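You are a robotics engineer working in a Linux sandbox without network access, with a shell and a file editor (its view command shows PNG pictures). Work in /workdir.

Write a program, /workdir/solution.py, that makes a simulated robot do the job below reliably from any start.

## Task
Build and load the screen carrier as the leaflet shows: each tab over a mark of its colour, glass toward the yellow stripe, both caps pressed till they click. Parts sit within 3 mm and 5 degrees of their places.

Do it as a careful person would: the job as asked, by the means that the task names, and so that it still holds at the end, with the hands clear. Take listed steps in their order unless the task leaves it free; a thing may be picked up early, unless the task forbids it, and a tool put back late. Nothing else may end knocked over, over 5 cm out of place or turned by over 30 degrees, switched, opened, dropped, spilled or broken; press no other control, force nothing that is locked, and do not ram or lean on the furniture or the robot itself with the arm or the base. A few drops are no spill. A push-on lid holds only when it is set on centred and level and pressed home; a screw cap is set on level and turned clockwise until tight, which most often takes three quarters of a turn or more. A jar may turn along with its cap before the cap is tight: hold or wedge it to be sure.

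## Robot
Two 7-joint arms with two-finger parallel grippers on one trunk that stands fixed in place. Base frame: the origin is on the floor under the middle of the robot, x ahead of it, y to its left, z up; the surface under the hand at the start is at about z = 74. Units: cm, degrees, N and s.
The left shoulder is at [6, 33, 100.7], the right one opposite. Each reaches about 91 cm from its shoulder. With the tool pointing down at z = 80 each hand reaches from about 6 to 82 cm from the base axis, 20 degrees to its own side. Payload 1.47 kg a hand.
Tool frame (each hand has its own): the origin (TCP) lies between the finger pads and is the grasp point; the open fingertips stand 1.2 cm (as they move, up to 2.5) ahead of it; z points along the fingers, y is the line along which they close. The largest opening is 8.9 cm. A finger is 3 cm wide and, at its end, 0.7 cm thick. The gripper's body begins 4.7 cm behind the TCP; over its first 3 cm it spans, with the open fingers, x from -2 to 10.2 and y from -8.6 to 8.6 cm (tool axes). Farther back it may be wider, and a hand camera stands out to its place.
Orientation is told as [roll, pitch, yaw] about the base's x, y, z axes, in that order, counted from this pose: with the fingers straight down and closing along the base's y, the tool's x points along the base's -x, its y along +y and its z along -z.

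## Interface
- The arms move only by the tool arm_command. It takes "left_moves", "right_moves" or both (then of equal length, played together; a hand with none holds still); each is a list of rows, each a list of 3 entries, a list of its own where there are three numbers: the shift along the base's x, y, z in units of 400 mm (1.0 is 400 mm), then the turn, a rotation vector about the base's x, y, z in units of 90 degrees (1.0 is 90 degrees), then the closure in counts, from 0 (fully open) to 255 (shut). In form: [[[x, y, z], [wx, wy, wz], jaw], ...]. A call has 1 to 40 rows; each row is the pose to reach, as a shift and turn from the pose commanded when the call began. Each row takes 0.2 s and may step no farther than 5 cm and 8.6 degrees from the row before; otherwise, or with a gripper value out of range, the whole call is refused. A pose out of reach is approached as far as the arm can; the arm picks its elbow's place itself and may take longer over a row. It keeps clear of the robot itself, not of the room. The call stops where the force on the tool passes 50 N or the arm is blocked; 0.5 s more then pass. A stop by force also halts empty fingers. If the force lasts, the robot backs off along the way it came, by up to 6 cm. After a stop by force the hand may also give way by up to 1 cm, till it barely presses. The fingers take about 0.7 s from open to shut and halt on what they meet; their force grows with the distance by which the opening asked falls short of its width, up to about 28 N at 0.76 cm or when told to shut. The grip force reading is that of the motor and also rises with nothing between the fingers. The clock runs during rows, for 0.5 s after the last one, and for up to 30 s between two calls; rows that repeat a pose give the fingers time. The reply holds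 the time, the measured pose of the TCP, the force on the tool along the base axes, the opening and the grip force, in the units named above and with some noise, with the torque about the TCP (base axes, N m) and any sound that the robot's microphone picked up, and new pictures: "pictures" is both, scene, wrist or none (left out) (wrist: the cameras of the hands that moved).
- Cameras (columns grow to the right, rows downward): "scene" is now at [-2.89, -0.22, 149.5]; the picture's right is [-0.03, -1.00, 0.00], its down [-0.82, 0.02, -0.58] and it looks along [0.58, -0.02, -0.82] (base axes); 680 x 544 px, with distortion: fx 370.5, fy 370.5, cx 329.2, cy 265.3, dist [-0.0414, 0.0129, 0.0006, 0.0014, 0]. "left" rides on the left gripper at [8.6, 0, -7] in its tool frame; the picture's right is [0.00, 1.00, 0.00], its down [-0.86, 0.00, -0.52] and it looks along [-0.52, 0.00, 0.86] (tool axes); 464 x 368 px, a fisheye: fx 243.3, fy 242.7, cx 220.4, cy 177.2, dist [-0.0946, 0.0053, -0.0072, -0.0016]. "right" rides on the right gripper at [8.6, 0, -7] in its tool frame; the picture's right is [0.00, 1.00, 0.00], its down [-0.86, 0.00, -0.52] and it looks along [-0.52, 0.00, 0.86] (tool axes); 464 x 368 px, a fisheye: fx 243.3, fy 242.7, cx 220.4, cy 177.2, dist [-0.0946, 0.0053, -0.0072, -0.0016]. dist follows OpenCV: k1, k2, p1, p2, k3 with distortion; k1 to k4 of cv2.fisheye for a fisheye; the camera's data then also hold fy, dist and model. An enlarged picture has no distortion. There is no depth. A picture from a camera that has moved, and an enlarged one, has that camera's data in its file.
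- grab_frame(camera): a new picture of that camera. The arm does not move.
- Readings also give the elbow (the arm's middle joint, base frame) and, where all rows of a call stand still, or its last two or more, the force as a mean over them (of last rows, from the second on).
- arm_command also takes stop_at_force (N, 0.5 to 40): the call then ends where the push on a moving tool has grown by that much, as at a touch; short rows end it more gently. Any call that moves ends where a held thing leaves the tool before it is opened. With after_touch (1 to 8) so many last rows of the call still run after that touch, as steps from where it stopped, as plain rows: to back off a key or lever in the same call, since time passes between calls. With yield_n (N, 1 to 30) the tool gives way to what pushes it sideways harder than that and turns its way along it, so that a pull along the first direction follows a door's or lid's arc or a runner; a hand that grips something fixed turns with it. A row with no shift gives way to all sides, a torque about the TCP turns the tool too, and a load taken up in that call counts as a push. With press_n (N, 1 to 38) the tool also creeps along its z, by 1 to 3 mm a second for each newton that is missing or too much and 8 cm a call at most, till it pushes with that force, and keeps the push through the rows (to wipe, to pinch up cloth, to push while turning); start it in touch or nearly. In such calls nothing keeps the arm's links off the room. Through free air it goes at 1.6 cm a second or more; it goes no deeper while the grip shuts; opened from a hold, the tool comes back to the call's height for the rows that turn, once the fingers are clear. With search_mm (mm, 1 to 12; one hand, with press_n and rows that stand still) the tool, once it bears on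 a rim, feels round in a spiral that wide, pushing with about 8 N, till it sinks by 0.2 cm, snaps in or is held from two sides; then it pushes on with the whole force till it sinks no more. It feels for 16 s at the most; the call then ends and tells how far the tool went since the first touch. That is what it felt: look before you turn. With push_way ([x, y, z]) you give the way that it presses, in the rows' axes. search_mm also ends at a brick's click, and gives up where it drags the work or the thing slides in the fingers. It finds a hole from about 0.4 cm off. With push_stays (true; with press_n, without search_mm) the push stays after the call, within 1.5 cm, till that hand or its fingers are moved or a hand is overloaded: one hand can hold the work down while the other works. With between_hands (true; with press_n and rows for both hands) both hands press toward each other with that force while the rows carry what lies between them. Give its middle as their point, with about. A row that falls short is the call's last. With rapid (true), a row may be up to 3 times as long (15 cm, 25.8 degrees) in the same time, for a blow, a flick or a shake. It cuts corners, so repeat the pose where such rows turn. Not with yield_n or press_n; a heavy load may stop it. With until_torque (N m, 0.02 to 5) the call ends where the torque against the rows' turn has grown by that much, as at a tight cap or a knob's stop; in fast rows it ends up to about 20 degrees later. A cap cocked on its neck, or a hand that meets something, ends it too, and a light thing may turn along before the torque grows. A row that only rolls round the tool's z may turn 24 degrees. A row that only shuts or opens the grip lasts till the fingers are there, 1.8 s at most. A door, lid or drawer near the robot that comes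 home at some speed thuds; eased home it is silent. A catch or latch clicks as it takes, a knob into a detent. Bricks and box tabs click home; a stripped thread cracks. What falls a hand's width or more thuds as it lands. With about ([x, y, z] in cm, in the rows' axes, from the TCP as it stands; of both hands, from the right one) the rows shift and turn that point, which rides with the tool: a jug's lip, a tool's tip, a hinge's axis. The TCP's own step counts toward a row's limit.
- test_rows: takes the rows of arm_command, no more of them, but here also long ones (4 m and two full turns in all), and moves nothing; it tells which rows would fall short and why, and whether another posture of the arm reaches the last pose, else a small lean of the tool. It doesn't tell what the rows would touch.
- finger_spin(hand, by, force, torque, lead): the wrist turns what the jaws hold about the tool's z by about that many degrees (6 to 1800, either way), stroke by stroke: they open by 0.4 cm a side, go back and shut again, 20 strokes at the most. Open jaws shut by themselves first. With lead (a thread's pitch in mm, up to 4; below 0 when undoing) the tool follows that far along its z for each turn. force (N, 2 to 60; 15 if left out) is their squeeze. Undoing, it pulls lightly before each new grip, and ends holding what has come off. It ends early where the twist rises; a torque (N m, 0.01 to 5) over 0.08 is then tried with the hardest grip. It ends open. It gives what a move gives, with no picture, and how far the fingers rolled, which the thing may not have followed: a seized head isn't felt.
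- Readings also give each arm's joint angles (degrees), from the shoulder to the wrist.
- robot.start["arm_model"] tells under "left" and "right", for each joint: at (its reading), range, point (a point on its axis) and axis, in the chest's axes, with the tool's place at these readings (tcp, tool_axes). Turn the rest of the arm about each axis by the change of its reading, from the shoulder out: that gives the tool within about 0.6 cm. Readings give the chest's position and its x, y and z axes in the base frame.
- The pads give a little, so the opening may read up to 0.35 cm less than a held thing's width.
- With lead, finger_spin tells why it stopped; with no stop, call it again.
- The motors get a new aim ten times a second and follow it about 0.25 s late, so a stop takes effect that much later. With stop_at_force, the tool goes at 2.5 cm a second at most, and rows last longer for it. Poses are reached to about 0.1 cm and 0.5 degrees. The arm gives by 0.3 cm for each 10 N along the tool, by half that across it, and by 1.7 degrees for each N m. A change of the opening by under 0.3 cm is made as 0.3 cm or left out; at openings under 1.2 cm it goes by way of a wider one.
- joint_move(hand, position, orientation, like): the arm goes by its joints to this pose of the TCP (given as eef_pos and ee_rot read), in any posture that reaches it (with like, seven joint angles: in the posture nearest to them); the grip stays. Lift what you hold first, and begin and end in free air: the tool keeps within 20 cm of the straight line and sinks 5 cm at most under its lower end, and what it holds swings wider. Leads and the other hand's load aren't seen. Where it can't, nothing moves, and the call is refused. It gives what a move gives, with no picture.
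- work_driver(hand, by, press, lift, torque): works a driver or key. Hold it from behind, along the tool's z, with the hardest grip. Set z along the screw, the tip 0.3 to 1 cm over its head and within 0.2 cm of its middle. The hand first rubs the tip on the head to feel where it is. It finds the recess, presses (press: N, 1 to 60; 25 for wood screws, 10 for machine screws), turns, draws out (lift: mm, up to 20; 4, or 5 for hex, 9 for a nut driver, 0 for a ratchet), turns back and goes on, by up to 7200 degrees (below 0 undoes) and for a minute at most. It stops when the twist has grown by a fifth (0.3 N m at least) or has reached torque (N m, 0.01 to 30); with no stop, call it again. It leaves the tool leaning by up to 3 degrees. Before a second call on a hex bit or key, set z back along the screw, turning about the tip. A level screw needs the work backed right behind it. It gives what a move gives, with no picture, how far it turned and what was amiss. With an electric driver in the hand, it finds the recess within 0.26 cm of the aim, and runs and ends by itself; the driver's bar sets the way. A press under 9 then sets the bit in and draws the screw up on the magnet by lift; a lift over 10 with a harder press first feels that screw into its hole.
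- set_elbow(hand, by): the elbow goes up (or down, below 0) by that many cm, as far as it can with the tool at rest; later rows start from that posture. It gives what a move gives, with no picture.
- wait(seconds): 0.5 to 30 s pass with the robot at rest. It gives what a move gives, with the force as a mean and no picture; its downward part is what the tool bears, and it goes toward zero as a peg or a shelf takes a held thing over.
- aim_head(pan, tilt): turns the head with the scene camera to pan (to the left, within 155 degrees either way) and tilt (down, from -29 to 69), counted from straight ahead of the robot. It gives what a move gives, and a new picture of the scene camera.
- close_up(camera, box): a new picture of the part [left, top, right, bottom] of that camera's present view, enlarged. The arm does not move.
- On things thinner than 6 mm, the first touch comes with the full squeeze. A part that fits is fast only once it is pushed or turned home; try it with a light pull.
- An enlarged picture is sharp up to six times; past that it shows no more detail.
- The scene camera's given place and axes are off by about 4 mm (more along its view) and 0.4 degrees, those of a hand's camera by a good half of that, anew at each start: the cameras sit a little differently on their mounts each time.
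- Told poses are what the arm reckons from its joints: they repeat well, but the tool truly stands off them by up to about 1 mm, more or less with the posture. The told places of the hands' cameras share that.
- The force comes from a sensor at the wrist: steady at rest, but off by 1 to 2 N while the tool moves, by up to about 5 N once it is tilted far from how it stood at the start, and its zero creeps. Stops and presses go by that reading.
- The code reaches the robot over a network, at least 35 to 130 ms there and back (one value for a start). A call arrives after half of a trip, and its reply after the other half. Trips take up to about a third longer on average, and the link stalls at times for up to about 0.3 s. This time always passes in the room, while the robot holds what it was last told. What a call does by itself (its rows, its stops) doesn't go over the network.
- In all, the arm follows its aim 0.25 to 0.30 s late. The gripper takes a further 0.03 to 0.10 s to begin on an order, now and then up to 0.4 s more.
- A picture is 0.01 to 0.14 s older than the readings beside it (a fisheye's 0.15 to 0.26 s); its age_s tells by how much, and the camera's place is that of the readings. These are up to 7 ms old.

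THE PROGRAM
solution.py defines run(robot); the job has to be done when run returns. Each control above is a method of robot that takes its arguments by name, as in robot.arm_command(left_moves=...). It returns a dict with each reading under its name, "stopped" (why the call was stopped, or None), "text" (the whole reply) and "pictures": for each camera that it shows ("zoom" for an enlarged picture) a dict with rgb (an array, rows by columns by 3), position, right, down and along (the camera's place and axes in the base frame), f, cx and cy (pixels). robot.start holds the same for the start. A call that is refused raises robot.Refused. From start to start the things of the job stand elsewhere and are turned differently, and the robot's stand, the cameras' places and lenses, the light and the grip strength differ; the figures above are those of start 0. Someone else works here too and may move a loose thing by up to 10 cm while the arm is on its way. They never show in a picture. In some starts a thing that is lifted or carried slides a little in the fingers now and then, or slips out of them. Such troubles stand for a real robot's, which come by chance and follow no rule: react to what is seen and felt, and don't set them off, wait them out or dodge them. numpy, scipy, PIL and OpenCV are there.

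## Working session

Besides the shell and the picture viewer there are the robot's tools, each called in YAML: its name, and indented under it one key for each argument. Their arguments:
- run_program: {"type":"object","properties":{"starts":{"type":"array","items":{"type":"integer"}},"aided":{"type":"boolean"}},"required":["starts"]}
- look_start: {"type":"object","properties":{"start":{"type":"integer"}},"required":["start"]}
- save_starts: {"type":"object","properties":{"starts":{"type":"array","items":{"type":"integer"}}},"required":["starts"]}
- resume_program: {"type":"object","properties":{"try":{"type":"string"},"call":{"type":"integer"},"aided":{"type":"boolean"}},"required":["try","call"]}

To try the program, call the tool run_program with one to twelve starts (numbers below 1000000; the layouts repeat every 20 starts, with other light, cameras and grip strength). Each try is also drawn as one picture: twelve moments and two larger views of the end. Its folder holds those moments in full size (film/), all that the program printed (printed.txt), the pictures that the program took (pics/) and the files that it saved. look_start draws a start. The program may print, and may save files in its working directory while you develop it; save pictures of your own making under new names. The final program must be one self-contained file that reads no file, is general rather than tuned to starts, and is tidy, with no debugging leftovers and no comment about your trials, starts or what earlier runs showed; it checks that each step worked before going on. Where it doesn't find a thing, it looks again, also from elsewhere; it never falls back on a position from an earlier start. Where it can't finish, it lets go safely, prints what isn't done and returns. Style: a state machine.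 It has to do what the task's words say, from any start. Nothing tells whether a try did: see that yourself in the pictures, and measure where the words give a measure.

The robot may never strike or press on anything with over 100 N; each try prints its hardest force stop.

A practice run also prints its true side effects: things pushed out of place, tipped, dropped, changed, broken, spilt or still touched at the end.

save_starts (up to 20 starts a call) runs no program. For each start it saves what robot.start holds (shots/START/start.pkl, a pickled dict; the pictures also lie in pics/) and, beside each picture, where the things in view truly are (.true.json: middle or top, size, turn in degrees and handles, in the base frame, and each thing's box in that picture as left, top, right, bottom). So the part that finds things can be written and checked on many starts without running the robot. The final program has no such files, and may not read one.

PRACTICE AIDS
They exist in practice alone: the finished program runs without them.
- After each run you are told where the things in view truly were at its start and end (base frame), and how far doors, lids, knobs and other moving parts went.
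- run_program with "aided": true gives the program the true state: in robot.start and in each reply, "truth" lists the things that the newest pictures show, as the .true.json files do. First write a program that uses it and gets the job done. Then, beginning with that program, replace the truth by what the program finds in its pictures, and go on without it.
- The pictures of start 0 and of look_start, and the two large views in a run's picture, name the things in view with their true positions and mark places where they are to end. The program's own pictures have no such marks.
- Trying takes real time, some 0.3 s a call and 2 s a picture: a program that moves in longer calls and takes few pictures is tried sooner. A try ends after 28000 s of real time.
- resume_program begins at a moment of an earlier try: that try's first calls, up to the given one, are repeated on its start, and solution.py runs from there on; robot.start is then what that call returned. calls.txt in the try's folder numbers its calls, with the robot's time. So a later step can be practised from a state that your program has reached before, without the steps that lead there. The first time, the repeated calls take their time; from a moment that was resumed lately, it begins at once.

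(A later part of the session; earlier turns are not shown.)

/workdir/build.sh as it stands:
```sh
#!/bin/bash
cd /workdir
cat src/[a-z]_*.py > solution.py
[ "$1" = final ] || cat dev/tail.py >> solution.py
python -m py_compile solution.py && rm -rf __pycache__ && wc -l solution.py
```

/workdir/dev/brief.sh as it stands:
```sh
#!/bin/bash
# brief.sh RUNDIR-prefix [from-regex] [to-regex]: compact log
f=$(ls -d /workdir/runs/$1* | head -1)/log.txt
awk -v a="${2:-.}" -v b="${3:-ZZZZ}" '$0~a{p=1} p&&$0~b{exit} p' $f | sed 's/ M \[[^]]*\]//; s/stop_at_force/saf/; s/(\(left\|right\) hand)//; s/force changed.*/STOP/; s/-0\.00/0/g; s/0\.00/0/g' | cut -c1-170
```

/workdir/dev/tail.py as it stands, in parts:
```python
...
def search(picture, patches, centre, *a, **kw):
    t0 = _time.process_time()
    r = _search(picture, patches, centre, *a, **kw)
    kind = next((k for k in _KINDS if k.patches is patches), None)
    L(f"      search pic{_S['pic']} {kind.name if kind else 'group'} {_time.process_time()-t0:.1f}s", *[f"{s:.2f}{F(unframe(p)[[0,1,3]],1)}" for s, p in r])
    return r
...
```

```bash
cd /workdir && dev/brief.sh 022_start6 INJECT | grep -v -E "^\s+(fit|search|held)" | grep -E "^[a-zA-Z!]|locate|grip|hand|pass|short|STOP|o 0\." | cut -c1-170 | head -70
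```

```text
INJECT drop at row 4 of 30
recover side panel step 0
      locate case1 sup 0.72 of 614 at [50.3 13.8 81.1 -175.1 0.3 -31.9] truth [-0.11 -0.19 -0.13] tilt 33 own 32
!! AGAIN the side panel cannot be taken up again
salvage side panel step 0
      grip left c1.6 span 1.1 ov 0.0 tip [-2.3 0.0 -1.3] dir [0.0 0.0 -1.0] at [52.66 13.39 82.15] [-0.0 0.5 -0.8]
inspect side panel step 0
      hand1 0.83/127 0.22/237 0.83/127 0.38/242 moved [-0.1 0.0 -0.4 -0.1 -0.2 0.1] truth [-0.12 -0.08 0.20] 0.3
      hand2 0.88/210 0.93/110 0.69/241 0.94/110 moved [-0.2 -0.1 -0.4 -0.4 -0.1 -0.9] truth [0.09 0.06 0.17] 0.1
      in hand [-2.1 0.0 1.5 0.0 0.1 -0.0] truth [0.03 -0.13 0.14] -0.3 -> align
align side panel step 0
insert side panel step 0
    #59 t149 l n10 [54.99 -15.55 83.53] [-0.2 0.6 12.5] F [0.2 -0.4 1.4] o 1.09 J[51 55 -13 58 12 69 -128]  {'saf': 10.0} row 10 : STOP
!! AGAIN the side panel does not go in
      short 1.05
align side panel step 0
insert side panel step 0
      short 0.09
release side panel step 0
check side panel step 0
choose side panel step 1
find_part side panel step 1
grasp side panel step 1
    #74 set_elbow {'hand': 'left', 'by': 20.0}  t171 [49.68 20.95 89.18] J[68 4 -54 127 4 51 12]
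align side panel step 1
insert side panel step 1
      short 0.11
release side panel step 1
check side panel step 1
    #85 set_elbow {'hand': 'left', 'by': 20.0}  t190 [53.29 1.10 84.80] J[48 28 -16 101 9 53 40]
choose cross rail step 2
find_part cross rail step 2
grasp cross rail step 2
    #95 t203 l n2 [51.01 13.76 78.33] [-0.2 0.1 -177.8] F [0.0 -0.7 0.4] o 0.8     
    #96 t205 l n3 [50.93 13.75 80.37] [-0.2 0.1 -177.8] F [0.0 -0.5 -0.7] o 0.8     
align cross rail step 2
INJECT drop at row 5 of 15
recover cross rail step 2
      locate case2 sup 0.89 of 524 at [51.6 16.7 75.7 -9.9 -0.1 -100.1] truth [0.08 -0.07 0.20] tilt 90 own 100
!! AGAIN the cross rail cannot be taken up again
salvage cross rail step 2
      grip right c7.8 span 3.5 ov 0.0 tip [-6.4 0.5 -1.8] dir [0.0 1.0 -0.0] at [45.02 16.08 78.04] [0.0 -0.0 -1.0]
inspect cross rail step 2
      hand3 0.43/112 0.43/112 0.33/109 0.33/109 moved [0.1 0.3 -0.0 0.2 0.0 -0.5] truth [-0.06 -0.10 0.01] 0.0
      hand4 0.52/104 0.52/104 0.38/104 0.38/104 moved [0.0 0.4 -0.0 0.4 0.2 0.3] truth [0.03 -0.27 0.04] 0.1
      in hand [-6.4 -2.3 -1.8 -0.3 0.0 90.0] truth [-0.04 -0.22 0.02] -0.1 -> hand_over
hand_over cross rail step 2
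      pass c0.1 tip [0.0 0.0 -2.2] dir [0.0 0.0 -1.0] A [0.4 0.9 -0.3] B [53.94 0.13 106.27] [0.2 -0.4 -0.9]
    #122 set_elbow {'hand': 'left', 'by': 20.0}  t284 [35.95 57.04 101.98] J[-1 -22 -32 126 -12 73 12]
    #125 t298 l n2 [53.89 0.01 106.28] [21.1 18.0 164.5] F [-0.7 -2.5 2.0] o 0.8     
!! AGAIN the hands cannot pass the cross rail on
inspect cross rail step 2
    #129 t311 l n14 [49.94 9.92 105.97] [-0.2 -0.2 90.0] F [-0.2 -0.2 0.4] o 0.8 J[28 3 -0 98 -0 79 -62]    
      hand5 0.60/110 0.60/110 0.42/120 0.42/120 moved [0.0 0.1 -0.2 -0.4 -0.3 0.3] truth [-0.05 -0.12 0.25] 0.4
    #132 t318 l n22 [49.98 9.98 105.95] [-0.1 -0.3 -105.7] F [0.0 -0.7 0.3] o 0.8 J[30 3 -3 98 0 79 102]    
    #133 t319 l n5 [50.01 9.88 105.98] [-0.2 0.1 -90.1] F [0.3 -0.5 0.5] o 0.8     
      hand6 0.37/109 0.37/109 0.40/120 0.40/120 moved [0.0 -0.1 -0.2 -0.3 -0.0 -0.4] truth [0.06 0.08 0.17] 0.4
      in hand [-0.1 -0.0 0.4 180.0 -0.5 0.0] truth [0.03 0.01 0.24] 0.1 -> align
align cross rail step 2
    #136 t327 l n25 [45.86 -8.87 90.88] [0.0 -0.3 102.6] F [0.4 -0.7 0.0] o 0.8 J[35 24 14 95 -6 61 -27]    
insert cross rail step 2
    #138 t329 l n5 [45.83 -8.64 85.88] [-0.1 -3.3 102.6] F [-0.3 -0.9 0.0] o 0.8     
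    #139 t330 l n1 [45.94 -8.60 85.88] [-0.1 -3.3 102.6] F [0.2 -0.9 -0.3] o 0.8     
    #140 t333 l n11 [46.02 -8.99 83.48] [-0.1 -0.3 102.6] F [-1.2 -0.4 5.9] o 0.8 J[35 30 13 99 -8 52 -25]  {'saf': 10.0}  
      short 0.08
release cross rail step 2
check cross rail step 2
```

```bash
cd /workdir && sed -i 's/^DROP_STEPS = .*/DROP_STEPS = lambda rng: []/; s/^STOP_AFTER = .*/STOP_AFTER = 99/' dev/tail.py && ./build.sh && cp -r src backup/src_ctx6 && wc -l solution.py
```

```text
2390 solution.py
2390 solution.py
```

run_program:
  starts: [40,41,42,43,45,46,48,49,51,59]
  aided: true

```text
start 40: the program ran to its end; ended at 635 s after 363 calls; force stops 0; side effects: none; picture: runs/023_start40/film.png
truly, at the start (base frame, cm): carrier base middle [49.6, -5.1, 74.8], turned -83.0 degrees; ribbed side panel middle [45.8, 22.2, 77.8], turned -87.0 degrees; notched cross rail middle [46.2, 15.0, 77.3], turned 3.0 degrees; ribbed side panel middle [46.0, 18.5, 77.8], turned -87.0 degrees; notched cross rail middle [46.4, 11.2, 77.3], turned 3.0 degrees; keeper bar middle [54.6, 35.8, 74.5], turned 98.0 degrees; green-tabbed screen middle [52.2, -28.6, 78.9], turned -91.0 degrees; green-tabbed screen middle [43.5, -28.5, 78.9], turned -91.0 degrees; green-tabbed screen middle [58.0, -28.7, 78.9], turned 89.0 degrees; purple-tabbed screen middle [40.6, -28.5, 79.0], turned -91.0 degrees; purple-tabbed screen middle [49.3, -28.6, 79.0], turned 89.0 degrees; red-tabbed screen middle [46.4, -28.5, 79.1], turned -91.0 degrees; red-tabbed screen middle [55.1, -28.6, 79.1], turned -91.0 degrees; locking cap middle [59.6, -42.6, 74.8], turned -136.0 degrees; locking cap middle [66.4, -28.7, 74.8], turned 134.0 degrees; slotted screen holder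 middle [49.3, -28.6, 75.1], turned -91.0 degrees
truly, at the end (base frame, cm): carrier base middle [49.6, -5.1, 74.8], turned -83.0 degrees; ribbed side panel middle [50.7, -13.3, 77.9], turned 97.0 degrees; notched cross rail middle [40.4, -6.2, 82.6], turned -83.0 degrees; ribbed side panel middle [48.6, 3.2, 77.9], turned -83.0 degrees; notched cross rail middle [59.0, -3.9, 82.6], turned 97.0 degrees; keeper bar middle [49.7, -5.1, 83.7], turned -83.0 degrees; green-tabbed screen middle [44.8, -5.6, 79.9], turned -83.0 degrees; green-tabbed screen middle [42.4, -5.9, 79.9], turned -83.0 degrees; green-tabbed screen middle [47.2, -5.3, 79.9], turned -83.0 degrees; purple-tabbed screen middle [49.6, -5.0, 80.0], turned -83.0 degrees; purple-tabbed screen middle [52.0, -4.7, 80.0], turned -83.0 degrees; red-tabbed screen middle [54.3, -4.4, 80.1], turned -83.0 degrees; red-tabbed screen middle [56.8, -4.1, 80.1], turned -83.0 degrees; locking cap middle [67.9, -17.9, 74.8], turned -47.0 degrees; locking cap middle [66.4, -28.7, 74.8], turned 134.0 degrees; slotted screen holder middle [49.3, -28.6, 75.1], turned -91.0 degrees
again: 10 the green screen does not go in
again: 10 the green screen does not go in
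again: 10 the hands cannot pass the green screen on
again: 10 the hands cannot pass the green screen on
again: 12 the cap does not click
again: 12 the cap does not click
again: 12 the cap does not click
again: 12 the cap does not click
again: 12 the cap does not click
Stopped because the cap does not click. Not done: cap, cap

start 41: the program ran to its end; ended at 563 s after 318 calls; force stops 0; side effects: none; picture: runs/023_start41/film.png
truly, at the start (base frame, cm): carrier base middle [58.9, -8.4, 74.8], turned -88.0 degrees; ribbed side panel middle [56.6, 21.9, 77.8], turned -86.0 degrees; notched cross rail middle [57.1, 14.7, 77.3], turned 4.0 degrees; ribbed side panel middle [56.9, 18.1, 77.8], turned -86.0 degrees; notched cross rail middle [57.3, 10.9, 77.3], turned 4.0 degrees; keeper bar middle [53.2, 35.6, 74.5], turned -102.0 degrees; green-tabbed screen middle [55.8, -30.9, 78.9], turned -87.0 degrees; green-tabbed screen middle [47.2, -31.4, 78.9], turned -87.0 degrees; green-tabbed screen middle [61.6, -30.6, 78.9], turned 93.0 degrees; purple-tabbed screen middle [44.3, -31.6, 79.0], turned -87.0 degrees; purple-tabbed screen middle [53.0, -31.1, 79.0], turned 93.0 degrees; red-tabbed screen middle [50.1, -31.3, 79.1], turned -87.0 degrees; red-tabbed screen middle [58.7, -30.7, 79.1], turned -87.0 degrees; locking cap middle [41.1, -48.4, 74.8], turned 167.0 degrees; locking cap middle [56.7, -44.7, 74.8], turned -163.0 degrees; slotted panel holder middle [57.0, 16.6, 74.7], turned -86.0 degrees
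truly, at the end (base frame, cm): carrier base middle [58.9, -8.3, 74.8], turned -87.0 degrees; ribbed side panel middle [58.6, 0.0, 77.9], turned -87.0 degrees; notched cross rail middle [49.6, -8.8, 82.6], turned -87.0 degrees; ribbed side panel middle [59.3, -16.7, 77.9], turned 92.0 degrees; notched cross rail middle [68.4, -8.0, 82.6], turned 93.0 degrees; keeper bar middle [59.0, -8.4, 83.7], turned 93.0 degrees; green-tabbed screen middle [54.2, -8.5, 79.9], turned -87.0 degrees; green-tabbed screen middle [56.6, -8.4, 79.9], turned -87.0 degrees; green-tabbed screen middle [51.8, -8.6, 79.9], turned -87.0 degrees; purple-tabbed screen middle [61.4, -8.2, 80.0], turned -87.0 degrees; purple-tabbed screen middle [59.0, -8.3, 80.0], turned -87.0 degrees; red-tabbed screen middle [63.8, -8.1, 80.1], turned -87.0 degrees; red-tabbed screen middle [66.2, -8.0, 80.1], turned -87.0 degrees; locking cap middle [49.6, -8.8, 85.1], turned -161.0 degrees; locking cap middle [68.4, -8.0, 85.1], turned -130.0 degrees; slotted screen holder middle [53.0, -31.1, 75.1], turned -87.0 degrees
again: 5 the red screen does not go in
again: 6 the purple screen does not go in
again: 8 the green screen does not go in
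again: 8 the green screen does not go in
again: 8 the green screen does not go in
The carrier is built and loaded.

start 42: the program ran to its end; ended at 657 s after 372 calls; force stops 0; side effects: carrier cap on the floor; picture: runs/023_start42/film.png
truly, at the start (base frame, cm): carrier base middle [58.1, 4.1, 74.8], turned 91.0 degrees; ribbed side panel middle [64.3, 36.2, 77.8], turned -92.0 degrees; notched cross rail middle [64.1, 29.0, 77.3], turned -2.0 degrees; ribbed side panel middle [64.2, 32.4, 77.8], turned -92.0 degrees; notched cross rail middle [64.0, 25.2, 77.3], turned -2.0 degrees; keeper bar middle [74.9, 54.3, 74.5], turned -49.0 degrees; green-tabbed screen middle [62.7, -18.0, 78.9], turned -91.0 degrees; green-tabbed screen middle [54.0, -17.8, 78.9], turned -91.0 degrees; green-tabbed screen middle [68.5, -18.2, 78.9], turned 89.0 degrees; purple-tabbed screen middle [51.1, -17.8, 79.0], turned -91.0 degrees; purple-tabbed screen middle [59.8, -18.0, 79.0], turned 89.0 degrees; red-tabbed screen middle [56.9, -17.9, 79.1], turned -91.0 degrees; red-tabbed screen middle [65.6, -18.1, 79.1], turned -91.0 degrees; locking cap middle [48.0, -32.6, 74.8], turned -67.0 degrees; locking cap middle [77.2, -17.8, 74.8], turned 41.0 degrees; slotted panel holder middle [64.2, 30.9, 74.7], turned -92.0 degrees
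truly, at the end (base frame, cm): carrier base middle [58.2, 4.1, 74.8], turned 91.0 degrees; ribbed side panel middle [58.4, -4.2, 77.9], turned 91.0 degrees; notched cross rail middle [49.7, 4.2, 83.3], turned -84.0 degrees; ribbed side panel middle [58.1, 12.5, 77.9], turned -89.0 degrees; notched cross rail middle [67.6, 4.3, 82.6], turned -89.0 degrees; keeper bar middle [59.1, 5.8, 84.1], turned -80.0 degrees; green-tabbed screen middle [63.1, 4.3, 79.9], turned 91.0 degrees; green-tabbed screen middle [60.7, 4.3, 79.9], turned 91.0 degrees; green-tabbed screen middle [65.5, 4.3, 79.9], turned 91.0 degrees; purple-tabbed screen middle [55.9, 4.2, 80.0], turned 91.0 degrees; purple-tabbed screen middle [58.3, 4.2, 80.0], turned 91.0 degrees; red-tabbed screen middle [53.5, 4.1, 80.1], turned 91.0 degrees; red-tabbed screen middle [51.0, 4.1, 80.1], turned 91.0 degrees; locking cap middle [49.8, 4.4, 85.9], turned -117.0 degrees; locking cap middle [102.3, -5.9, 1.1], turned -96.0 degrees
again: 10 the green screen cannot be taken up again
again: 13 the cap does not click
again: 13 the cap does not click
again: 13 the cap does not click
again: 13 the cap does not click
again: 13 the cap does not click
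Stopped because the cap does not click. Not done: cap

start 43: the program ran to its end; ended at 582 s after 324 calls; force stops 0; side effects: none; picture: runs/023_start43/film.png
truly, at the start (base frame, cm): carrier base middle [58.3, -10.0, 74.8], turned -90.0 degrees; ribbed side panel middle [57.7, 16.5, 77.8], turned -95.0 degrees; notched cross rail middle [57.1, 9.2, 77.3], turned -5.0 degrees; ribbed side panel middle [57.4, 12.7, 77.8], turned -95.0 degrees; notched cross rail middle [56.8, 5.4, 77.3], turned -5.0 degrees; keeper bar middle [69.8, 27.5, 74.5], turned 110.0 degrees; green-tabbed screen middle [63.3, -31.3, 78.9], turned -89.0 degrees; green-tabbed screen middle [54.6, -31.4, 78.9], turned -89.0 degrees; green-tabbed screen middle [69.1, -31.2, 78.9], turned 91.0 degrees; purple-tabbed screen middle [51.7, -31.4, 79.0], turned -89.0 degrees; purple-tabbed screen middle [60.4, -31.3, 79.0], turned 91.0 degrees; red-tabbed screen middle [57.5, -31.4, 79.1], turned -89.0 degrees; red-tabbed screen middle [66.2, -31.2, 79.1], turned -89.0 degrees; locking cap middle [73.0, -44.5, 74.8], turned -30.0 degrees; locking cap middle [44.6, -40.3, 74.8], turned 100.0 degrees; slotted panel holder middle [57.2, 11.1, 74.7], turned -95.0 degrees
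truly, at the end (base frame, cm): carrier base middle [58.4, -10.0, 74.8], turned -90.0 degrees; ribbed side panel middle [58.4, -1.6, 77.9], turned -90.0 degrees; notched cross rail middle [49.0, -9.9, 82.6], turned 90.0 degrees; ribbed side panel middle [58.4, -18.3, 77.9], turned 90.0 degrees; notched cross rail middle [67.9, -9.9, 82.6], turned 90.0 degrees; keeper bar middle [58.5, -9.9, 83.7], turned -90.0 degrees; green-tabbed screen middle [53.7, -9.9, 79.9], turned -90.0 degrees; green-tabbed screen middle [56.0, -9.9, 79.9], turned -90.0 degrees; green-tabbed screen middle [51.3, -9.9, 79.9], turned -90.0 degrees; purple-tabbed screen middle [60.8, -9.9, 80.0], turned -90.0 degrees; purple-tabbed screen middle [58.4, -9.9, 80.0], turned -90.0 degrees; red-tabbed screen middle [63.3, -9.8, 80.1], turned -90.0 degrees; red-tabbed screen middle [65.7, -9.8, 80.1], turned -90.0 degrees; locking cap middle [67.9, -9.9, 85.1], turned 14.0 degrees; locking cap middle [49.0, -9.9, 85.1], turned 126.0 degrees; slotted screen holder middle [60.4, -31.3, 75.1], turned -89.0 degrees
again: 0 the side panel does not go in
again: 12 the fingers miss the cap
again: 12 the cap is not where it was seen
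again: 12 the cap does not click
The carrier is built and loaded.

start 45: the program ran to its end; ended at 645 s after 349 calls; force stops 0; side effects: none; picture: runs/023_start45/film.png
truly, at the start (base frame, cm): carrier base middle [58.6, -1.2, 74.8], turned -103.0 degrees; ribbed side panel middle [57.5, 27.3, 77.8], turned -85.0 degrees; notched cross rail middle [58.2, 20.1, 77.3], turned 5.0 degrees; ribbed side panel middle [57.9, 23.5, 77.8], turned -85.0 degrees; notched cross rail middle [58.5, 16.3, 77.3], turned 5.0 degrees; keeper bar middle [54.9, 36.2, 74.5], turned 97.0 degrees; green-tabbed screen middle [64.8, -28.7, 78.9], turned -97.0 degrees; green-tabbed screen middle [56.1, -27.7, 78.9], turned -97.0 degrees; green-tabbed screen middle [70.5, -29.4, 78.9], turned 83.0 degrees; purple-tabbed screen middle [53.3, -27.3, 79.0], turned -97.0 degrees; purple-tabbed screen middle [61.9, -28.4, 79.0], turned 83.0 degrees; red-tabbed screen middle [59.0, -28.0, 79.1], turned -97.0 degrees; red-tabbed screen middle [67.7, -29.1, 79.1], turned -97.0 degrees; locking cap middle [47.1, -22.4, 74.8], turned 23.0 degrees; locking cap middle [46.5, -30.8, 74.8], turned -77.0 degrees; slotted panel holder middle [58.0, 22.0, 74.7], turned -85.0 degrees
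truly, at the end (base frame, cm): carrier base middle [58.6, -1.2, 74.8], turned -103.0 degrees; ribbed side panel middle [56.9, -9.3, 77.9], turned 77.0 degrees; notched cross rail middle [49.6, 1.1, 82.6], turned 77.0 degrees; ribbed side panel middle [60.5, 7.0, 77.9], turned -103.0 degrees; notched cross rail middle [67.9, -3.1, 82.6], turned 77.0 degrees; keeper bar middle [58.7, -1.1, 83.7], turned 77.0 degrees; green-tabbed screen middle [54.0, 0.0, 79.9], turned -103.0 degrees; green-tabbed screen middle [56.4, -0.6, 79.9], turned -103.0 degrees; green-tabbed screen middle [51.7, 0.5, 79.9], turned -103.0 degrees; purple-tabbed screen middle [61.1, -1.6, 80.0], turned -103.0 degrees; purple-tabbed screen middle [58.7, -1.1, 80.0], turned -103.0 degrees; red-tabbed screen middle [63.4, -2.1, 80.1], turned -103.0 degrees; red-tabbed screen middle [65.8, -2.7, 80.1], turned -103.0 degrees; locking cap middle [67.9, -3.1, 85.1], turned 33.0 degrees; locking cap middle [49.6, 1.1, 85.1], turned 136.0 degrees
again: 9 the green screen cannot be taken up again
again: 10 the green screen does not go in
again: 12 the fingers miss the cap
again: 12 the cap is not where it was seen
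The carrier is built and loaded.

start 46: the program ran to its end; ended at 619 s after 334 calls; force stops 0; side effects: none; picture: runs/023_start46/film.png
truly, at the start (base frame, cm): carrier base middle [55.2, -6.8, 74.8], turned 102.0 degrees; ribbed side panel middle [49.7, 21.3, 77.8], turned -88.0 degrees; notched cross rail middle [50.0, 14.0, 77.3], turned 2.0 degrees; ribbed side panel middle [49.9, 17.5, 77.8], turned -88.0 degrees; notched cross rail middle [50.2, 10.2, 77.3], turned 2.0 degrees; keeper bar middle [55.3, 35.5, 74.5], turned 68.0 degrees; green-tabbed screen middle [62.7, -33.4, 78.9], turned -88.0 degrees; green-tabbed screen middle [54.0, -33.7, 78.9], turned -88.0 degrees; green-tabbed screen middle [68.5, -33.2, 78.9], turned 92.0 degrees; purple-tabbed screen middle [51.1, -33.8, 79.0], turned -88.0 degrees; purple-tabbed screen middle [59.8, -33.5, 79.0], turned 92.0 degrees; red-tabbed screen middle [56.9, -33.6, 79.1], turned -88.0 degrees; red-tabbed screen middle [65.6, -33.3, 79.1], turned -88.0 degrees; locking cap middle [53.8, -57.7, 74.8], turned -48.0 degrees; locking cap middle [45.2, -27.6, 74.8], turned 120.0 degrees; slotted panel holder middle [49.9, 15.9, 74.7], turned -88.0 degrees
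truly, at the end (base frame, cm): carrier base middle [55.2, -6.8, 74.8], turned 102.0 degrees; ribbed side panel middle [53.4, 1.4, 77.9], turned -78.0 degrees; notched cross rail middle [64.4, -4.8, 82.6], turned 102.0 degrees; ribbed side panel middle [57.0, -15.0, 77.9], turned 102.0 degrees; notched cross rail middle [46.0, -8.8, 82.6], turned -78.0 degrees; keeper bar middle [55.2, -6.8, 83.7], turned 103.0 degrees; green-tabbed screen middle [60.0, -5.8, 79.9], turned 102.0 degrees; green-tabbed screen middle [57.6, -6.3, 79.9], turned 102.0 degrees; green-tabbed screen middle [62.3, -5.2, 79.9], turned 102.0 degrees; purple-tabbed screen middle [52.9, -7.4, 80.0], turned 102.0 degrees; purple-tabbed screen middle [55.2, -6.7, 80.0], turned 102.0 degrees; red-tabbed screen middle [50.5, -7.9, 80.1], turned 102.0 degrees; red-tabbed screen middle [48.2, -8.4, 80.1], turned 102.0 degrees; locking cap middle [46.0, -8.8, 85.1], turned 114.0 degrees; locking cap middle [64.4, -4.8, 85.1], turned 147.0 degrees; slotted screen holder middle [59.8, -33.5, 75.1], turned -88.0 degrees
again: 4 the red screen does not go in
again: 4 the red screen does not go in
again: 4 the hands cannot pass the red screen on
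again: 4 the hands cannot pass the red screen on
The carrier is built and loaded.

start 48: the program ran to its end; ended at 1000 s after 523 calls; force stops 0; side effects: none; picture: runs/023_start48/film.png
truly, at the start (base frame, cm): carrier base middle [67.1, 1.0, 74.8], turned -99.0 degrees; ribbed side panel middle [65.3, 30.8, 77.8], turned -105.0 degrees; notched cross rail middle [63.5, 23.8, 77.3], turned -15.0 degrees; ribbed side panel middle [64.4, 27.1, 77.8], turned -105.0 degrees; notched cross rail middle [62.5, 20.1, 77.3], turned -15.0 degrees; keeper bar middle [67.8, 45.4, 74.5], turned 67.0 degrees; green-tabbed screen middle [69.6, -23.1, 78.9], turned -84.0 degrees; green-tabbed screen middle [60.9, -23.9, 78.9], turned -84.0 degrees; green-tabbed screen middle [75.3, -22.5, 78.9], turned 96.0 degrees; purple-tabbed screen middle [58.0, -24.2, 79.0], turned -84.0 degrees; purple-tabbed screen middle [66.7, -23.4, 79.0], turned 96.0 degrees; red-tabbed screen middle [63.8, -23.7, 79.1], turned -84.0 degrees; red-tabbed screen middle [72.5, -22.8, 79.1], turned -84.0 degrees; locking cap middle [61.4, -41.5, 74.8], turned 20.0 degrees; locking cap middle [50.4, -22.5, 74.8], turned -123.0 degrees; slotted screen holder middle [66.7, -23.4, 75.1], turned -84.0 degrees
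truly, at the end (base frame, cm): carrier base middle [58.4, 2.5, 74.8], turned -97.0 degrees; ribbed side panel middle [59.5, 10.9, 77.9], turned -97.0 degrees; notched cross rail middle [67.7, 1.5, 82.6], turned 83.0 degrees; ribbed side panel middle [57.4, -5.7, 77.9], turned 83.0 degrees; notched cross rail middle [49.1, 3.9, 82.6], turned -97.0 degrees; keeper bar middle [58.4, 2.6, 83.7], turned 83.0 degrees; green-tabbed screen middle [53.6, 3.3, 79.9], turned -97.0 degrees; green-tabbed screen middle [56.0, 3.0, 79.9], turned -97.0 degrees; green-tabbed screen middle [51.2, 3.6, 79.9], turned -97.0 degrees; purple-tabbed screen middle [60.8, 2.4, 80.0], turned -97.0 degrees; purple-tabbed screen middle [58.4, 2.7, 80.0], turned -97.0 degrees; red-tabbed screen middle [63.2, 2.1, 80.1], turned -97.0 degrees; red-tabbed screen middle [65.5, 1.8, 80.1], turned -97.0 degrees; locking cap middle [47.1, -15.0, 74.8], turned 52.0 degrees; locking cap middle [50.4, -22.5, 74.8], turned -123.0 degrees
again: 1 the side panel is not where it was seen
again: 2 the cross rail cannot be taken up again
again: 2 the cross rail cannot be taken up again
again: 3 the cross rail cannot be taken up again
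again: 4 the red screen does not go in
again: 4 the red screen does not go in
again: 4 the hands cannot pass the red screen on
again: 4 the hands cannot pass the red screen on
again: 6 the purple screen does not go in
again: 6 the purple screen does not go in
again: 7 the purple screen does not go in
again: 7 the purple screen does not go in
again: 8 the green screen does not go in
again: 8 the green screen does not go in
again: 9 the green screen does not go in
again: 9 the green screen does not go in
again: 12 the cap does not click
again: 12 the cap does not click
again: 12 the cap does not click
again: 12 the cap does not click
again: 12 the cap does not click
Stopped because the cap does not click. Not done: cap, cap

start 49: the program ran to its end; ended at 694 s after 384 calls; force stops 0; side effects: none; picture: runs/023_start49/film.png
truly, at the start (base frame, cm): carrier base middle [59.2, 5.0, 74.8], turned -91.0 degrees; ribbed side panel middle [62.1, 31.1, 77.8], turned -95.0 degrees; notched cross rail middle [61.5, 23.8, 77.3], turned -5.0 degrees; ribbed side panel middle [61.8, 27.3, 77.8], turned -95.0 degrees; notched cross rail middle [61.2, 20.0, 77.3], turned -5.0 degrees; keeper bar middle [68.7, 49.9, 74.5], turned -31.0 degrees; green-tabbed screen middle [61.7, -20.7, 78.9], turned -104.0 degrees; green-tabbed screen middle [53.2, -18.6, 78.9], turned -104.0 degrees; green-tabbed screen middle [67.3, -22.1, 78.9], turned 76.0 degrees; purple-tabbed screen middle [50.4, -17.9, 79.0], turned -104.0 degrees; purple-tabbed screen middle [58.9, -20.0, 79.0], turned 76.0 degrees; red-tabbed screen middle [56.1, -19.3, 79.1], turned -104.0 degrees; red-tabbed screen middle [64.5, -21.4, 79.1], turned -104.0 degrees; locking cap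 middle [72.5, -36.8, 74.8], turned -57.0 degrees; locking cap middle [52.8, -36.5, 74.8], turned 26.0 degrees; slotted screen holder middle [58.9, -20.0, 75.1], turned -104.0 degrees
truly, at the end (base frame, cm): carrier base middle [59.3, 5.0, 74.8], turned -90.0 degrees; ribbed side panel middle [59.4, 13.5, 77.9], turned -90.0 degrees; notched cross rail middle [68.8, 5.2, 82.6], turned 90.0 degrees; ribbed side panel middle [59.3, -3.2, 77.9], turned 90.0 degrees; notched cross rail middle [50.0, 5.3, 82.6], turned 90.0 degrees; keeper bar middle [59.3, 5.4, 83.7], turned -90.0 degrees; green-tabbed screen middle [54.6, 5.2, 79.9], turned -90.0 degrees; green-tabbed screen middle [56.9, 5.2, 79.9], turned -90.0 degrees; green-tabbed screen middle [52.2, 5.2, 79.9], turned -90.0 degrees; purple-tabbed screen middle [61.8, 5.2, 80.0], turned -90.0 degrees; purple-tabbed screen middle [59.4, 5.2, 80.0], turned -90.0 degrees; red-tabbed screen middle [64.2, 5.1, 80.1], turned -90.0 degrees; red-tabbed screen middle [66.6, 5.1, 80.1], turned -90.0 degrees; locking cap middle [43.6, -14.9, 74.8], turned 56.0 degrees; locking cap middle [52.8, -36.5, 74.8], turned 26.0 degrees
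again: 5 the red screen cannot be taken up again
again: 7 the purple screen cannot be taken up again
again: 12 the cap does not click
again: 12 the cap does not click
again: 12 the cap does not click
again: 12 the cap does not click
again: 12 the cap does not click
Stopped because the cap does not click. Not done: cap, cap

start 51: the program ran to its end; ended at 145 s after 62 calls; force stops 0; side effects: none; picture: runs/023_start51/film.png
truly, at the start (base frame, cm): carrier base middle [65.8, -4.4, 74.8], turned -74.0 degrees; ribbed side panel middle [68.8, 23.6, 77.8], turned -88.0 degrees; notched cross rail middle [69.0, 16.3, 77.3], turned 2.0 degrees; ribbed side panel middle [68.9, 19.8, 77.8], turned -88.0 degrees; notched cross rail middle [69.2, 12.5, 77.3], turned 2.0 degrees; keeper bar middle [60.3, 41.5, 74.5], turned -137.0 degrees; green-tabbed screen middle [73.9, -30.1, 78.9], turned -92.0 degrees; green-tabbed screen middle [65.2, -29.8, 78.9], turned -92.0 degrees; green-tabbed screen middle [79.7, -30.4, 78.9], turned 88.0 degrees; purple-tabbed screen middle [62.3, -29.7, 79.0], turned -92.0 degrees; purple-tabbed screen middle [71.0, -30.0, 79.0], turned 88.0 degrees; red-tabbed screen middle [68.1, -29.9, 79.1], turned -92.0 degrees; red-tabbed screen middle [76.8, -30.3, 79.1], turned -92.0 degrees; locking cap middle [73.4, -45.0, 74.8], turned -8.0 degrees; locking cap middle [56.5, -32.9, 74.8], turned 32.0 degrees; slotted screen holder middle [71.0, -30.0, 75.1], turned -92.0 degrees
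truly, at the end (base frame, cm): carrier base middle [60.4, -5.2, 74.8], turned -75.0 degrees; ribbed side panel middle [68.8, 23.6, 77.8], turned -88.0 degrees; notched cross rail middle [69.0, 16.3, 77.3], turned 2.0 degrees; ribbed side panel middle [58.3, 2.6, 77.9], turned -75.0 degrees; notched cross rail middle [69.2, 12.5, 77.3], turned 2.0 degrees; keeper bar middle [60.3, 41.5, 74.5], turned -137.0 degrees; green-tabbed screen middle [70.2, -30.1, 78.9], turned -93.0 degrees; green-tabbed screen middle [61.1, -29.6, 78.9], turned -93.0 degrees; green-tabbed screen middle [76.0, -30.4, 78.9], turned 87.0 degrees; purple-tabbed screen middle [58.3, -29.6, 79.0], turned -93.0 degrees; purple-tabbed screen middle [66.9, -29.9, 79.0], turned 87.0 degrees; red-tabbed screen middle [64.0, -29.8, 79.1], turned -93.0 degrees; red-tabbed screen middle [73.1, -30.2, 79.1], turned -93.0 degrees; locking cap middle [73.4, -45.0, 74.8], turned -8.0 degrees; locking cap middle [55.2, -32.8, 74.8], turned 31.0 degrees
Stopped because a side panel is out of reach. Not done: side panel, cross rail, cross rail, red screen, red screen, purple screen, purple screen, green screen, green screen, green screen, keeper bar, cap, cap

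start 59: the program ran to its end; ended at 493 s after 277 calls; force stops 0; side effects: none; picture: runs/023_start59/film.png
truly, at the start (base frame, cm): carrier base middle [53.8, -0.8, 74.8], turned 0.0 degrees; ribbed side panel middle [64.1, 28.9, 77.8], turned -98.0 degrees; notched cross rail middle [63.1, 21.7, 77.3], turned -8.0 degrees; ribbed side panel middle [63.6, 25.1, 77.8], turned -98.0 degrees; notched cross rail middle [62.5, 17.9, 77.3], turned -8.0 degrees; keeper bar middle [60.0, 42.3, 74.5], turned 84.0 degrees; green-tabbed screen middle [68.2, -24.1, 78.9], turned -89.0 degrees; green-tabbed screen middle [59.5, -24.3, 78.9], turned -89.0 degrees; green-tabbed screen middle [74.0, -24.0, 78.9], turned 91.0 degrees; purple-tabbed screen middle [56.6, -24.4, 79.0], turned -89.0 degrees; purple-tabbed screen middle [65.3, -24.2, 79.0], turned 91.0 degrees; red-tabbed screen middle [62.4, -24.3, 79.1], turned -89.0 degrees; red-tabbed screen middle [71.1, -24.1, 79.1], turned -89.0 degrees; locking cap middle [69.5, -42.7, 74.8], turned -49.0 degrees; locking cap middle [50.3, -37.2, 74.8], turned 39.0 degrees; slotted screen holder middle [65.3, -24.2, 75.1], turned -89.0 degrees
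truly, at the end (base frame, cm): carrier base middle [53.8, -0.9, 74.8], turned 0.0 degrees; ribbed side panel middle [45.5, -0.8, 77.9], turned 0.0 degrees; notched cross rail middle [53.8, -10.2, 82.6], turned 0.0 degrees; ribbed side panel middle [62.2, -0.8, 77.9], turned 180.0 degrees; notched cross rail middle [53.9, 8.6, 82.6], turned 0.0 degrees; keeper bar middle [53.9, -0.8, 83.7], turned 0.0 degrees; green-tabbed screen middle [53.9, -5.6, 79.9], turned 0.0 degrees; green-tabbed screen middle [53.9, -3.2, 79.9], turned 0.0 degrees; green-tabbed screen middle [53.8, -8.0, 79.9], turned 0.0 degrees; purple-tabbed screen middle [53.9, 1.6, 80.0], turned 0.0 degrees; purple-tabbed screen middle [53.9, -0.8, 80.0], turned 0.0 degrees; red-tabbed screen middle [53.9, 4.0, 80.1], turned 0.0 degrees; red-tabbed screen middle [53.9, 6.4, 80.1], turned 0.0 degrees; locking cap middle [53.9, 8.6, 85.1], turned -5.0 degrees; locking cap middle [53.8, -10.2, 85.1], turned -111.0 degrees
The carrier is built and loaded.
```

```bash
cd /workdir && for s in 40 49; do echo == $s; dev/brief.sh 023_start$s "choose cap step 12" | grep -v -E "^\s+(search)" | cut -c1-190 | head -48; done
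```

```text
== 40
choose cap step 12
    #289 t534 l n22 [38.37 43.06 99.56] [-0.1 0.3 173.1] F [0.4 -0.7 -0.2] o 8.83 J[-36 -28 16 138 8 69 -32]    
    #290 t537 l n9 [35.98 57.02 102.05] [-0.2 0.1 -139.9] F [1.0 -0.4 0.0] o 8.83     
      plan right 0.0 [0.0 0.0 0.9 45.0 0.0 0.0] [0.0 0.0 0.9 75.0 0.0 0.0]
find_part cap step 12
    #291 t541 r n16 [59.35 -42.84 89.18] [-0.3 0.0 44.9] F [-0.5 -0.1 0.0] o 8.87 J[1 18 -13 107 4 55 122]    
      fit70 pic292 cap sup 1.00 of 32 moved [0.01 0.06 0 0 0 0] at [59.51 -42.74 75.70 0] truth [0.09 0.14 -0.05] 44.0 tilt 0
grasp cap step 12
    #293 t542 r n2 [59.35 -42.84 89.19] [-0.3 0.0 44.9] F [-0.5 -0.1 -0.1] o 4.0     
    #294 t544 r n6 [59.42 -42.69 79.15] [-0.1 0.1 44.9] F [-0.1 -0.2 0.2] o 4.0     
    #295 t545 r n1 [59.56 -42.71 79.17] [-0.1 0.1 44.9] F [-0.4 -0.1 0.3] o 4.0     
    #296 t547 r n6 [59.57 -42.75 76.60] [-0.1 0.1 44.9] F [-0.4 -0.5 0.3] o 4.0   {'saf': 6.0}  
    #297 t548 r n2 [59.57 -42.74 76.61] [-0.1 0.1 44.9] F [-0.3 -0.3 0.6] o 2.17     
    #298 t549 r n3 [59.50 -42.71 78.61] [-0.1 0.1 44.9] F [-0.1 0.1 0.2] o 2.17     
align cap step 12
    #299 t554 r n20 [58.78 -4.01 90.81] [0.0 0.3 81.8] F [-0.4 -0.2 -0.2] o 2.17 J[27 29 2 88 -2 64 128]    
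      held truth: rel [0.05 0.15 0.05] yaw 74.2 tilt 0 own 0
      load moved [0 0 0 0 0 0] truth [0.05 0.15 0.05] 74.2 tilt 0
      fit71 pic300 group sup 0.80 of 223 moved [-0.10 -0.09 0 0.15 0 0] at [49.33 -5.27 74.00 7.05] 
      fit72 pic300 cross rail sup 1.00 of 31 moved [0.02 0.01 0 -0.09 0 0] at [58.65 -4.10 83.30 96.96] truth [0.10 -0.06 0] 0.0 tilt 0
      fit73 pic300 cross rail sup 1.00 of 27 moved [0.02 0.04 0 0.02 0 0] at [39.96 -6.41 83.30 97.07] truth [0.09 -0.15 0] -0.1 tilt 0
insert cap step 12
    #301 t555 r n3 [58.71 -4.09 88.77] [0.0 0.3 81.8] F [-0.2 -0.2 0.2] o 2.17     
    #302 t557 r n5 [58.77 -4.02 86.99] [-0.1 0.2 81.8] F [-1.3 -0.7 6.2] o 2.17   {'saf': 10.0}  
      short 0.08
press cap step 12
    #303 t558 r n2 [58.83 -3.97 86.96] [-0.2 0.0 81.8] F [-3.2 -1.4 13.0] o 2.17     
    #304 t559 r n2 [58.96 -3.88 86.95] [-0.5 -0.1 81.8] F [-3.8 -1.9 17.9] o 2.17     
    #305 t560 r n2 [59.09 -3.88 86.88] [-0.8 -0.4 81.8] F [-3.5 -2.2 22.9] o 2.17     
    #306 t561 r n2 [59.17 -3.83 86.80] [-0.7 -0.4 81.8] F [-5.2 -2.2 28.6] o 2.17     
    #307 t562 r n2 [59.20 -3.81 86.79] [-0.7 -0.4 81.8] F [-7.4 -4.2 36.1] o 2.17     
    #308 t563 r n2 [59.22 -3.73 86.77] [-0.5 -0.4 81.8] F [-10.3 -5.8 43.0] o 2.2     
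    #309 t565 r n7 [58.76 -4.04 86.92] [-0.1 0.2 81.8] F [0.6 0.6 2.9] o 2.17     
    #310 t566 r n3 [58.73 -4.06 88.79] [0.0 0.3 81.8] F [0.0 0.0 0.0] o 2.17     
!! AGAIN the cap does not click
align cap step 12
    #311 t568 r n3 [58.73 -4.05 90.80] [0.1 0.3 81.8] F [-0.2 -0.4 -0.1] o 2.17     
      held truth: rel [-0.01 0.10 0.16] yaw 73.2 tilt 2 own 0
      load moved [0 0 0 0 0 0] truth [-0.01 0.10 0.16] 73.2 tilt 2
      fit74 pic312 group sup 0.92 of 224 moved [0.13 -0.01 0 0.04 0 0] at [49.46 -5.27 74.00 7.09] 
      fit75 pic312 cross rail sup 1.00 of 30 moved [0.02 0.03 0 -0.12 0 0] at [58.76 -4.09 83.30 96.98] truth [0.09 -0.05 0] 0.0 tilt 0
      fit76 pic312 cross rail sup 1.00 of 27 moved [-0.02 -0.04 0 -0.04 0 0] at [40.17 -6.45 83.30 97.06] truth [0.14 -0.04 0] -0.1 tilt 0
insert cap step 12
    #313 t569 r n3 [58.80 -4.06 88.84] [-0.1 0.2 82.3] F [0.1 0.0 0.4] o 2.17     
    #314 t570 r n5 [58.85 -4.01 86.89] [-0.2 0.0 82.3] F [-0.8 -0.3 4.9] o 2.17   {'saf': 10.0}  
      short -0.02
press cap step 12
    #315 t572 r n2 [58.96 -3.90 86.86] [-0.3 -0.2 82.3] F [-2.7 -1.1 11.0] o 2.17     
== 49
choose cap step 12
    #297 t584 l n24 [36.03 56.99 102.02] [0.1 0.0 -140.2] F [-0.2 0.0 -0.2] o 8.88 J[3 -23 -36 126 -14 73 13]    
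      plan right 0.5 [0.3 0.6 1.3 60.0 15.0 -0.0] [-0.6 0.2 1.3 165.0 15.0 0.0]
find_part cap step 12
    #298 set_elbow {'hand': 'right', 'by': 20.0}  t586 [36.02 -56.93 102.10] J[2 -23 -34 126 -13 73 13]
    #299 t590 r n19 [72.89 -36.25 89.30] [0.1 15.2 59.8] F [-0.1 0.2 -0.6] o 8.88 J[10 59 -21 41 5 89 117]    
      fit71 pic300 cap sup 1.00 of 32 moved [-0.03 0.04 0 0 0 0] at [72.57 -36.86 75.70 0] truth [-0.07 0.06 -0.05] -57.0 tilt 0
grasp cap step 12
    #301 t592 r n2 [72.89 -36.25 89.33] [0.1 15.2 59.8] F [0.0 0.2 -0.7] o 4.0     
    #302 t594 r n6 [72.87 -36.32 79.54] [0.1 15.2 59.8] F [0.1 0.2 -0.5] o 3.96     
    #303 t595 r n6 [72.86 -36.27 77.03] [0.2 15.2 59.8] F [0.0 0.2 -0.5] o 4.0   {'saf': 6.0}  
    #304 t597 r n2 [72.86 -36.27 77.04] [0.2 15.2 59.8] F [0.1 0.1 0.0] o 2.16     
    #305 t598 r n3 [72.85 -36.34 79.06] [0.1 15.2 59.8] F [0.2 0.0 -0.9] o 2.16     
align cap step 12
    #306 t603 r n21 [68.12 4.94 91.31] [0.2 15.2 164.2] F [-0.1 0.6 -0.5] o 2.16 J[36 51 -2 54 -12 66 54]    
      held truth: rel [-0.04 -0.06 -0.02] yaw 47.9 tilt 0 own 0
      load moved [0 0 0 0 0 0] truth [-0.04 -0.06 -0.02] 47.9 tilt 0
      fit72 pic307 group sup 0.90 of 98 moved [-0.04 0.02 0 0.40 0 0] at [59.34 4.89 74.00 -0.35] 
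      fit73 pic307 cross rail sup 1.00 of 50 moved [0.02 -0.01 0 -0.03 0 0] at [68.75 4.86 83.30 89.62] truth [0.04 0.05 0] -0.6 tilt 0
      fit74 pic307 cross rail sup 0 of 0 moved [0 0 0 0 0 0] at [49.94 4.95 83.30 89.65] truth [0.15 0.05 0] -0.6 tilt 0
insert cap step 12
    #308 t604 r n3 [68.11 5.01 89.27] [0.1 15.2 164.6] F [-0.2 0.6 -0.6] o 2.16     
    #309 t606 r n5 [68.13 5.10 87.41] [0.1 15.3 164.6] F [-1.2 -0.1 3.3] o 2.16   {'saf': 10.0}  
      short 0.07
press cap step 12
    #310 t607 r n2 [68.13 5.11 87.40] [-0.2 15.5 164.6] F [-1.9 -0.4 8.4] o 2.16     
    #311 t608 r n2 [68.23 5.14 87.37] [-0.3 15.8 164.5] F [-3.2 -1.2 13.3] o 2.16     
    #312 t609 r n2 [68.38 5.19 87.35] [-0.6 16.1 164.5] F [-2.6 -0.9 16.8] o 2.16     
    #313 t610 r n2 [68.47 5.23 87.31] [-0.8 16.4 164.3] F [-2.4 -1.7 21.4] o 2.16     
    #314 t611 r n2 [68.61 5.32 87.26] [-1.1 16.9 164.2] F [-1.9 -2.2 25.5] o 2.2     
    #315 t612 r n2 [68.73 5.31 87.19] [-1.3 17.0 164.2] F [-2.4 -2.4 29.0] o 2.2     
    #316 t613 r n2 [68.75 5.32 87.18] [-1.3 17.2 164.2] F [-3.9 -3.7 34.8] o 2.2     
    #317 t614 r n2 [68.89 5.35 87.29] [-1.2 17.4 164.2] F [-1.1 -0.2 2.9] o 2.2    row 2 : the arm was blocked (hand on something outside); t 
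    #318 t615 r n1 [68.92 5.35 87.29] [-1.3 17.4 164.1] F [-1.2 -0.2 3.2] o 2.2     
    #319 t616 r n3 [68.84 5.42 89.08] [-1.2 17.3 164.2] F [0.0 0.5 -0.9] o 2.2     
!! AGAIN the cap does not click
align cap step 12
    #320 t618 r n3 [68.13 5.02 91.05] [0.0 15.2 164.5] F [-0.2 0.5 -0.6] o 2.2     
      held truth: rel [-0.06 -0.05 0.14] yaw 48.5 tilt 9 own 0
      load moved [0 0 0 0 0 0] truth [-0.06 -0.05 0.14] 48.5 tilt 9
      fit75 pic321 group sup 0.87 of 90 moved [0.04 0.28 0 0.02 0 0] at [59.39 5.17 74.00 -0.33] 
      fit76 pic321 cross rail sup 1.00 of 49 moved [0.02 -0.01 0 -0.03 0 0] at [68.79 5.14 83.30 89.64] truth [-0.04 0.09 0] -0.6 tilt 0
      fit77 pic321 cross rail sup 0 of 0 moved [0 0 0 0 0 0] at [49.99 5.23 83.30 89.67] truth [0.07 0.09 0] -0.7 tilt 0
insert cap step 12
    #322 t619 r n3 [68.15 5.31 89.05] [0.0 15.1 164.6] F [-0.1 0.7 -0.6] o 2.2     
    #323 t620 r n1 [68.13 5.32 89.29] [0.0 15.2 164.5] F [-0.1 0.6 -0.9] o 2.2     
    #324 t622 r n5 [68.26 5.36 87.33] [-0.1 15.4 164.5] F [-0.3 0.1 2.9] o 2.2   {'saf': 10.0}  
      short -0.01
```

```bash
cd /workdir && python - <<'E'
import glob,re
for d in sorted(glob.glob('runs/0[12]*')):
    try: L=open(d+'/log.txt').read().split('\n')
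    except: continue
    out=[];cur=None
    for l in L:
        if l.startswith('press '): cur=[]; out.append(cur); continue
        if not l.startswith(' '): cur=None
        if cur is not None and l.strip().startswith('#'):
            m=re.search(r'F \[(.*?)\]',l)
            if m: cur.append(f"{float(m.group(1).split()[2]):.0f}"+('*' if 'snap' in l else '')+('B' if 'blocked' in l else '')+('S' if 'search' in l else ''))
    if out: print(d[5:],' | '.join(' '.join(c) for c in out))
E
grep -h -m3 "blocked" runs/023_start49/log.txt | cut -c1-250; grep -v "^  " runs/023_start49/calls.txt | sed -n 316,319p
```

```text
014_start0 21 | 25*
015_start1 13 18 22 27* -1 | 14 21* -1
016_start2 8S 0 | 8S 0 | 8S 0 | 9S 0 | 8S 0
016_start4 8S 0 | 8S 0 | 8S 0 | 7S -0 | 9S -0
016_start7 8S -0 | 8S 0 | 2*S | 7S 0 | 9S 0 | 9S 0 | 9S 0 | 9S 0
018_start16 15 22* -1 | 8S 14 19* 8
018_start4 8S 14 20 25* 9 | 12 18* 1
018_start7 11 15 21 26* 1 | 13 20 26* 3
019_start10 9 13 19* 0 | 12 19 24* 0
019_start4 10 16 20 25* 0 | 12 18* 0
019_start7 8 13 17 22* 0 | 11 17 23* 1
023_start40 13 18 23 29 36 43 3 0 | 11 17 22 28 36 42 3 -0 | 11 16 22 29 36 43 2 -0 | 10 16 22 29 36 43 3 0 | 10 16 22 29 36 43 3 -0
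023_start41 11 16* 1 | 2S 9 17 23 28* 1
023_start42 1S 8 14* 3 | 9 14 18 23 25 30 36 39 0 -2 | 12 16 21 26 23 28 34 39 1 -2 | 1S 6 11 16 21 26 30 36 2B 3 -0 | 7 12 16 21 26 32 37 4B 4 -0 | 8 12 17 21 27 33 38 43 2 -0
023_start43 10 16 20 25 31 38 44 2 -0 | 9 15 20 25* 0 | 2S 10 18 24 30 37* 3
023_start45 1S 7 13 18 23 28 34 41* 3 | 2S 10 19 27* 4
023_start46 13 21* -0 | 10 16* -0
023_start48 1S 6 11 17 21 26 32 38 44 2 0 | 1S 6 12 17 22 27 33 38 43 2 -0 | 2S 6 12 17 23 28 33 38 44 2 -0 | 1S 6 12 17 22 28 34 39 44 2 -0 | 2S 6 12 17 23 28 33 39 45 2 0
023_start49 8 13 17 21 26 29 35 3B 3 -1 | 7 11 17 22 26 31 36 4B 4 -1 | 7 12 16 20 25 31 36 3B 3 -1 | 7 11 15 21 26 31 36 3B 4 -1 | 7 11 16 21 27 31 36 3B 3 -1
023_start59 10 16* 0 | 12 19* 0
    #317 t614 r n2 [68.89 5.35 87.29] [-1.2 17.4 164.2] F [-1.1 -0.2 2.9] M [-0.13 -0.03 -0.02] o 2.2    row 2 (right hand): the arm was blocked (hand on something outside); t 
    #332 t630 r n2 [68.89 5.40 87.26] [-1.0 17.2 164.0] F [-1.4 -0.5 4.1] M [-0.10 -0.01 -0.04] o 2.2    row 2 (right hand): the arm was blocked (hand on something outside); t 
    #347 t646 r n2 [68.89 5.41 87.25] [-1.0 16.9 164.3] F [-1.2 -0.4 2.7] M [-0.14 -0.04 -0.03] o 2.2    row 2 (right hand): the arm was blocked (hand on something outside); t 
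316 612.8 s arm_command
317 614.3 s arm_command
318 615.1 s arm_command
319 616.3 s arm_command
```

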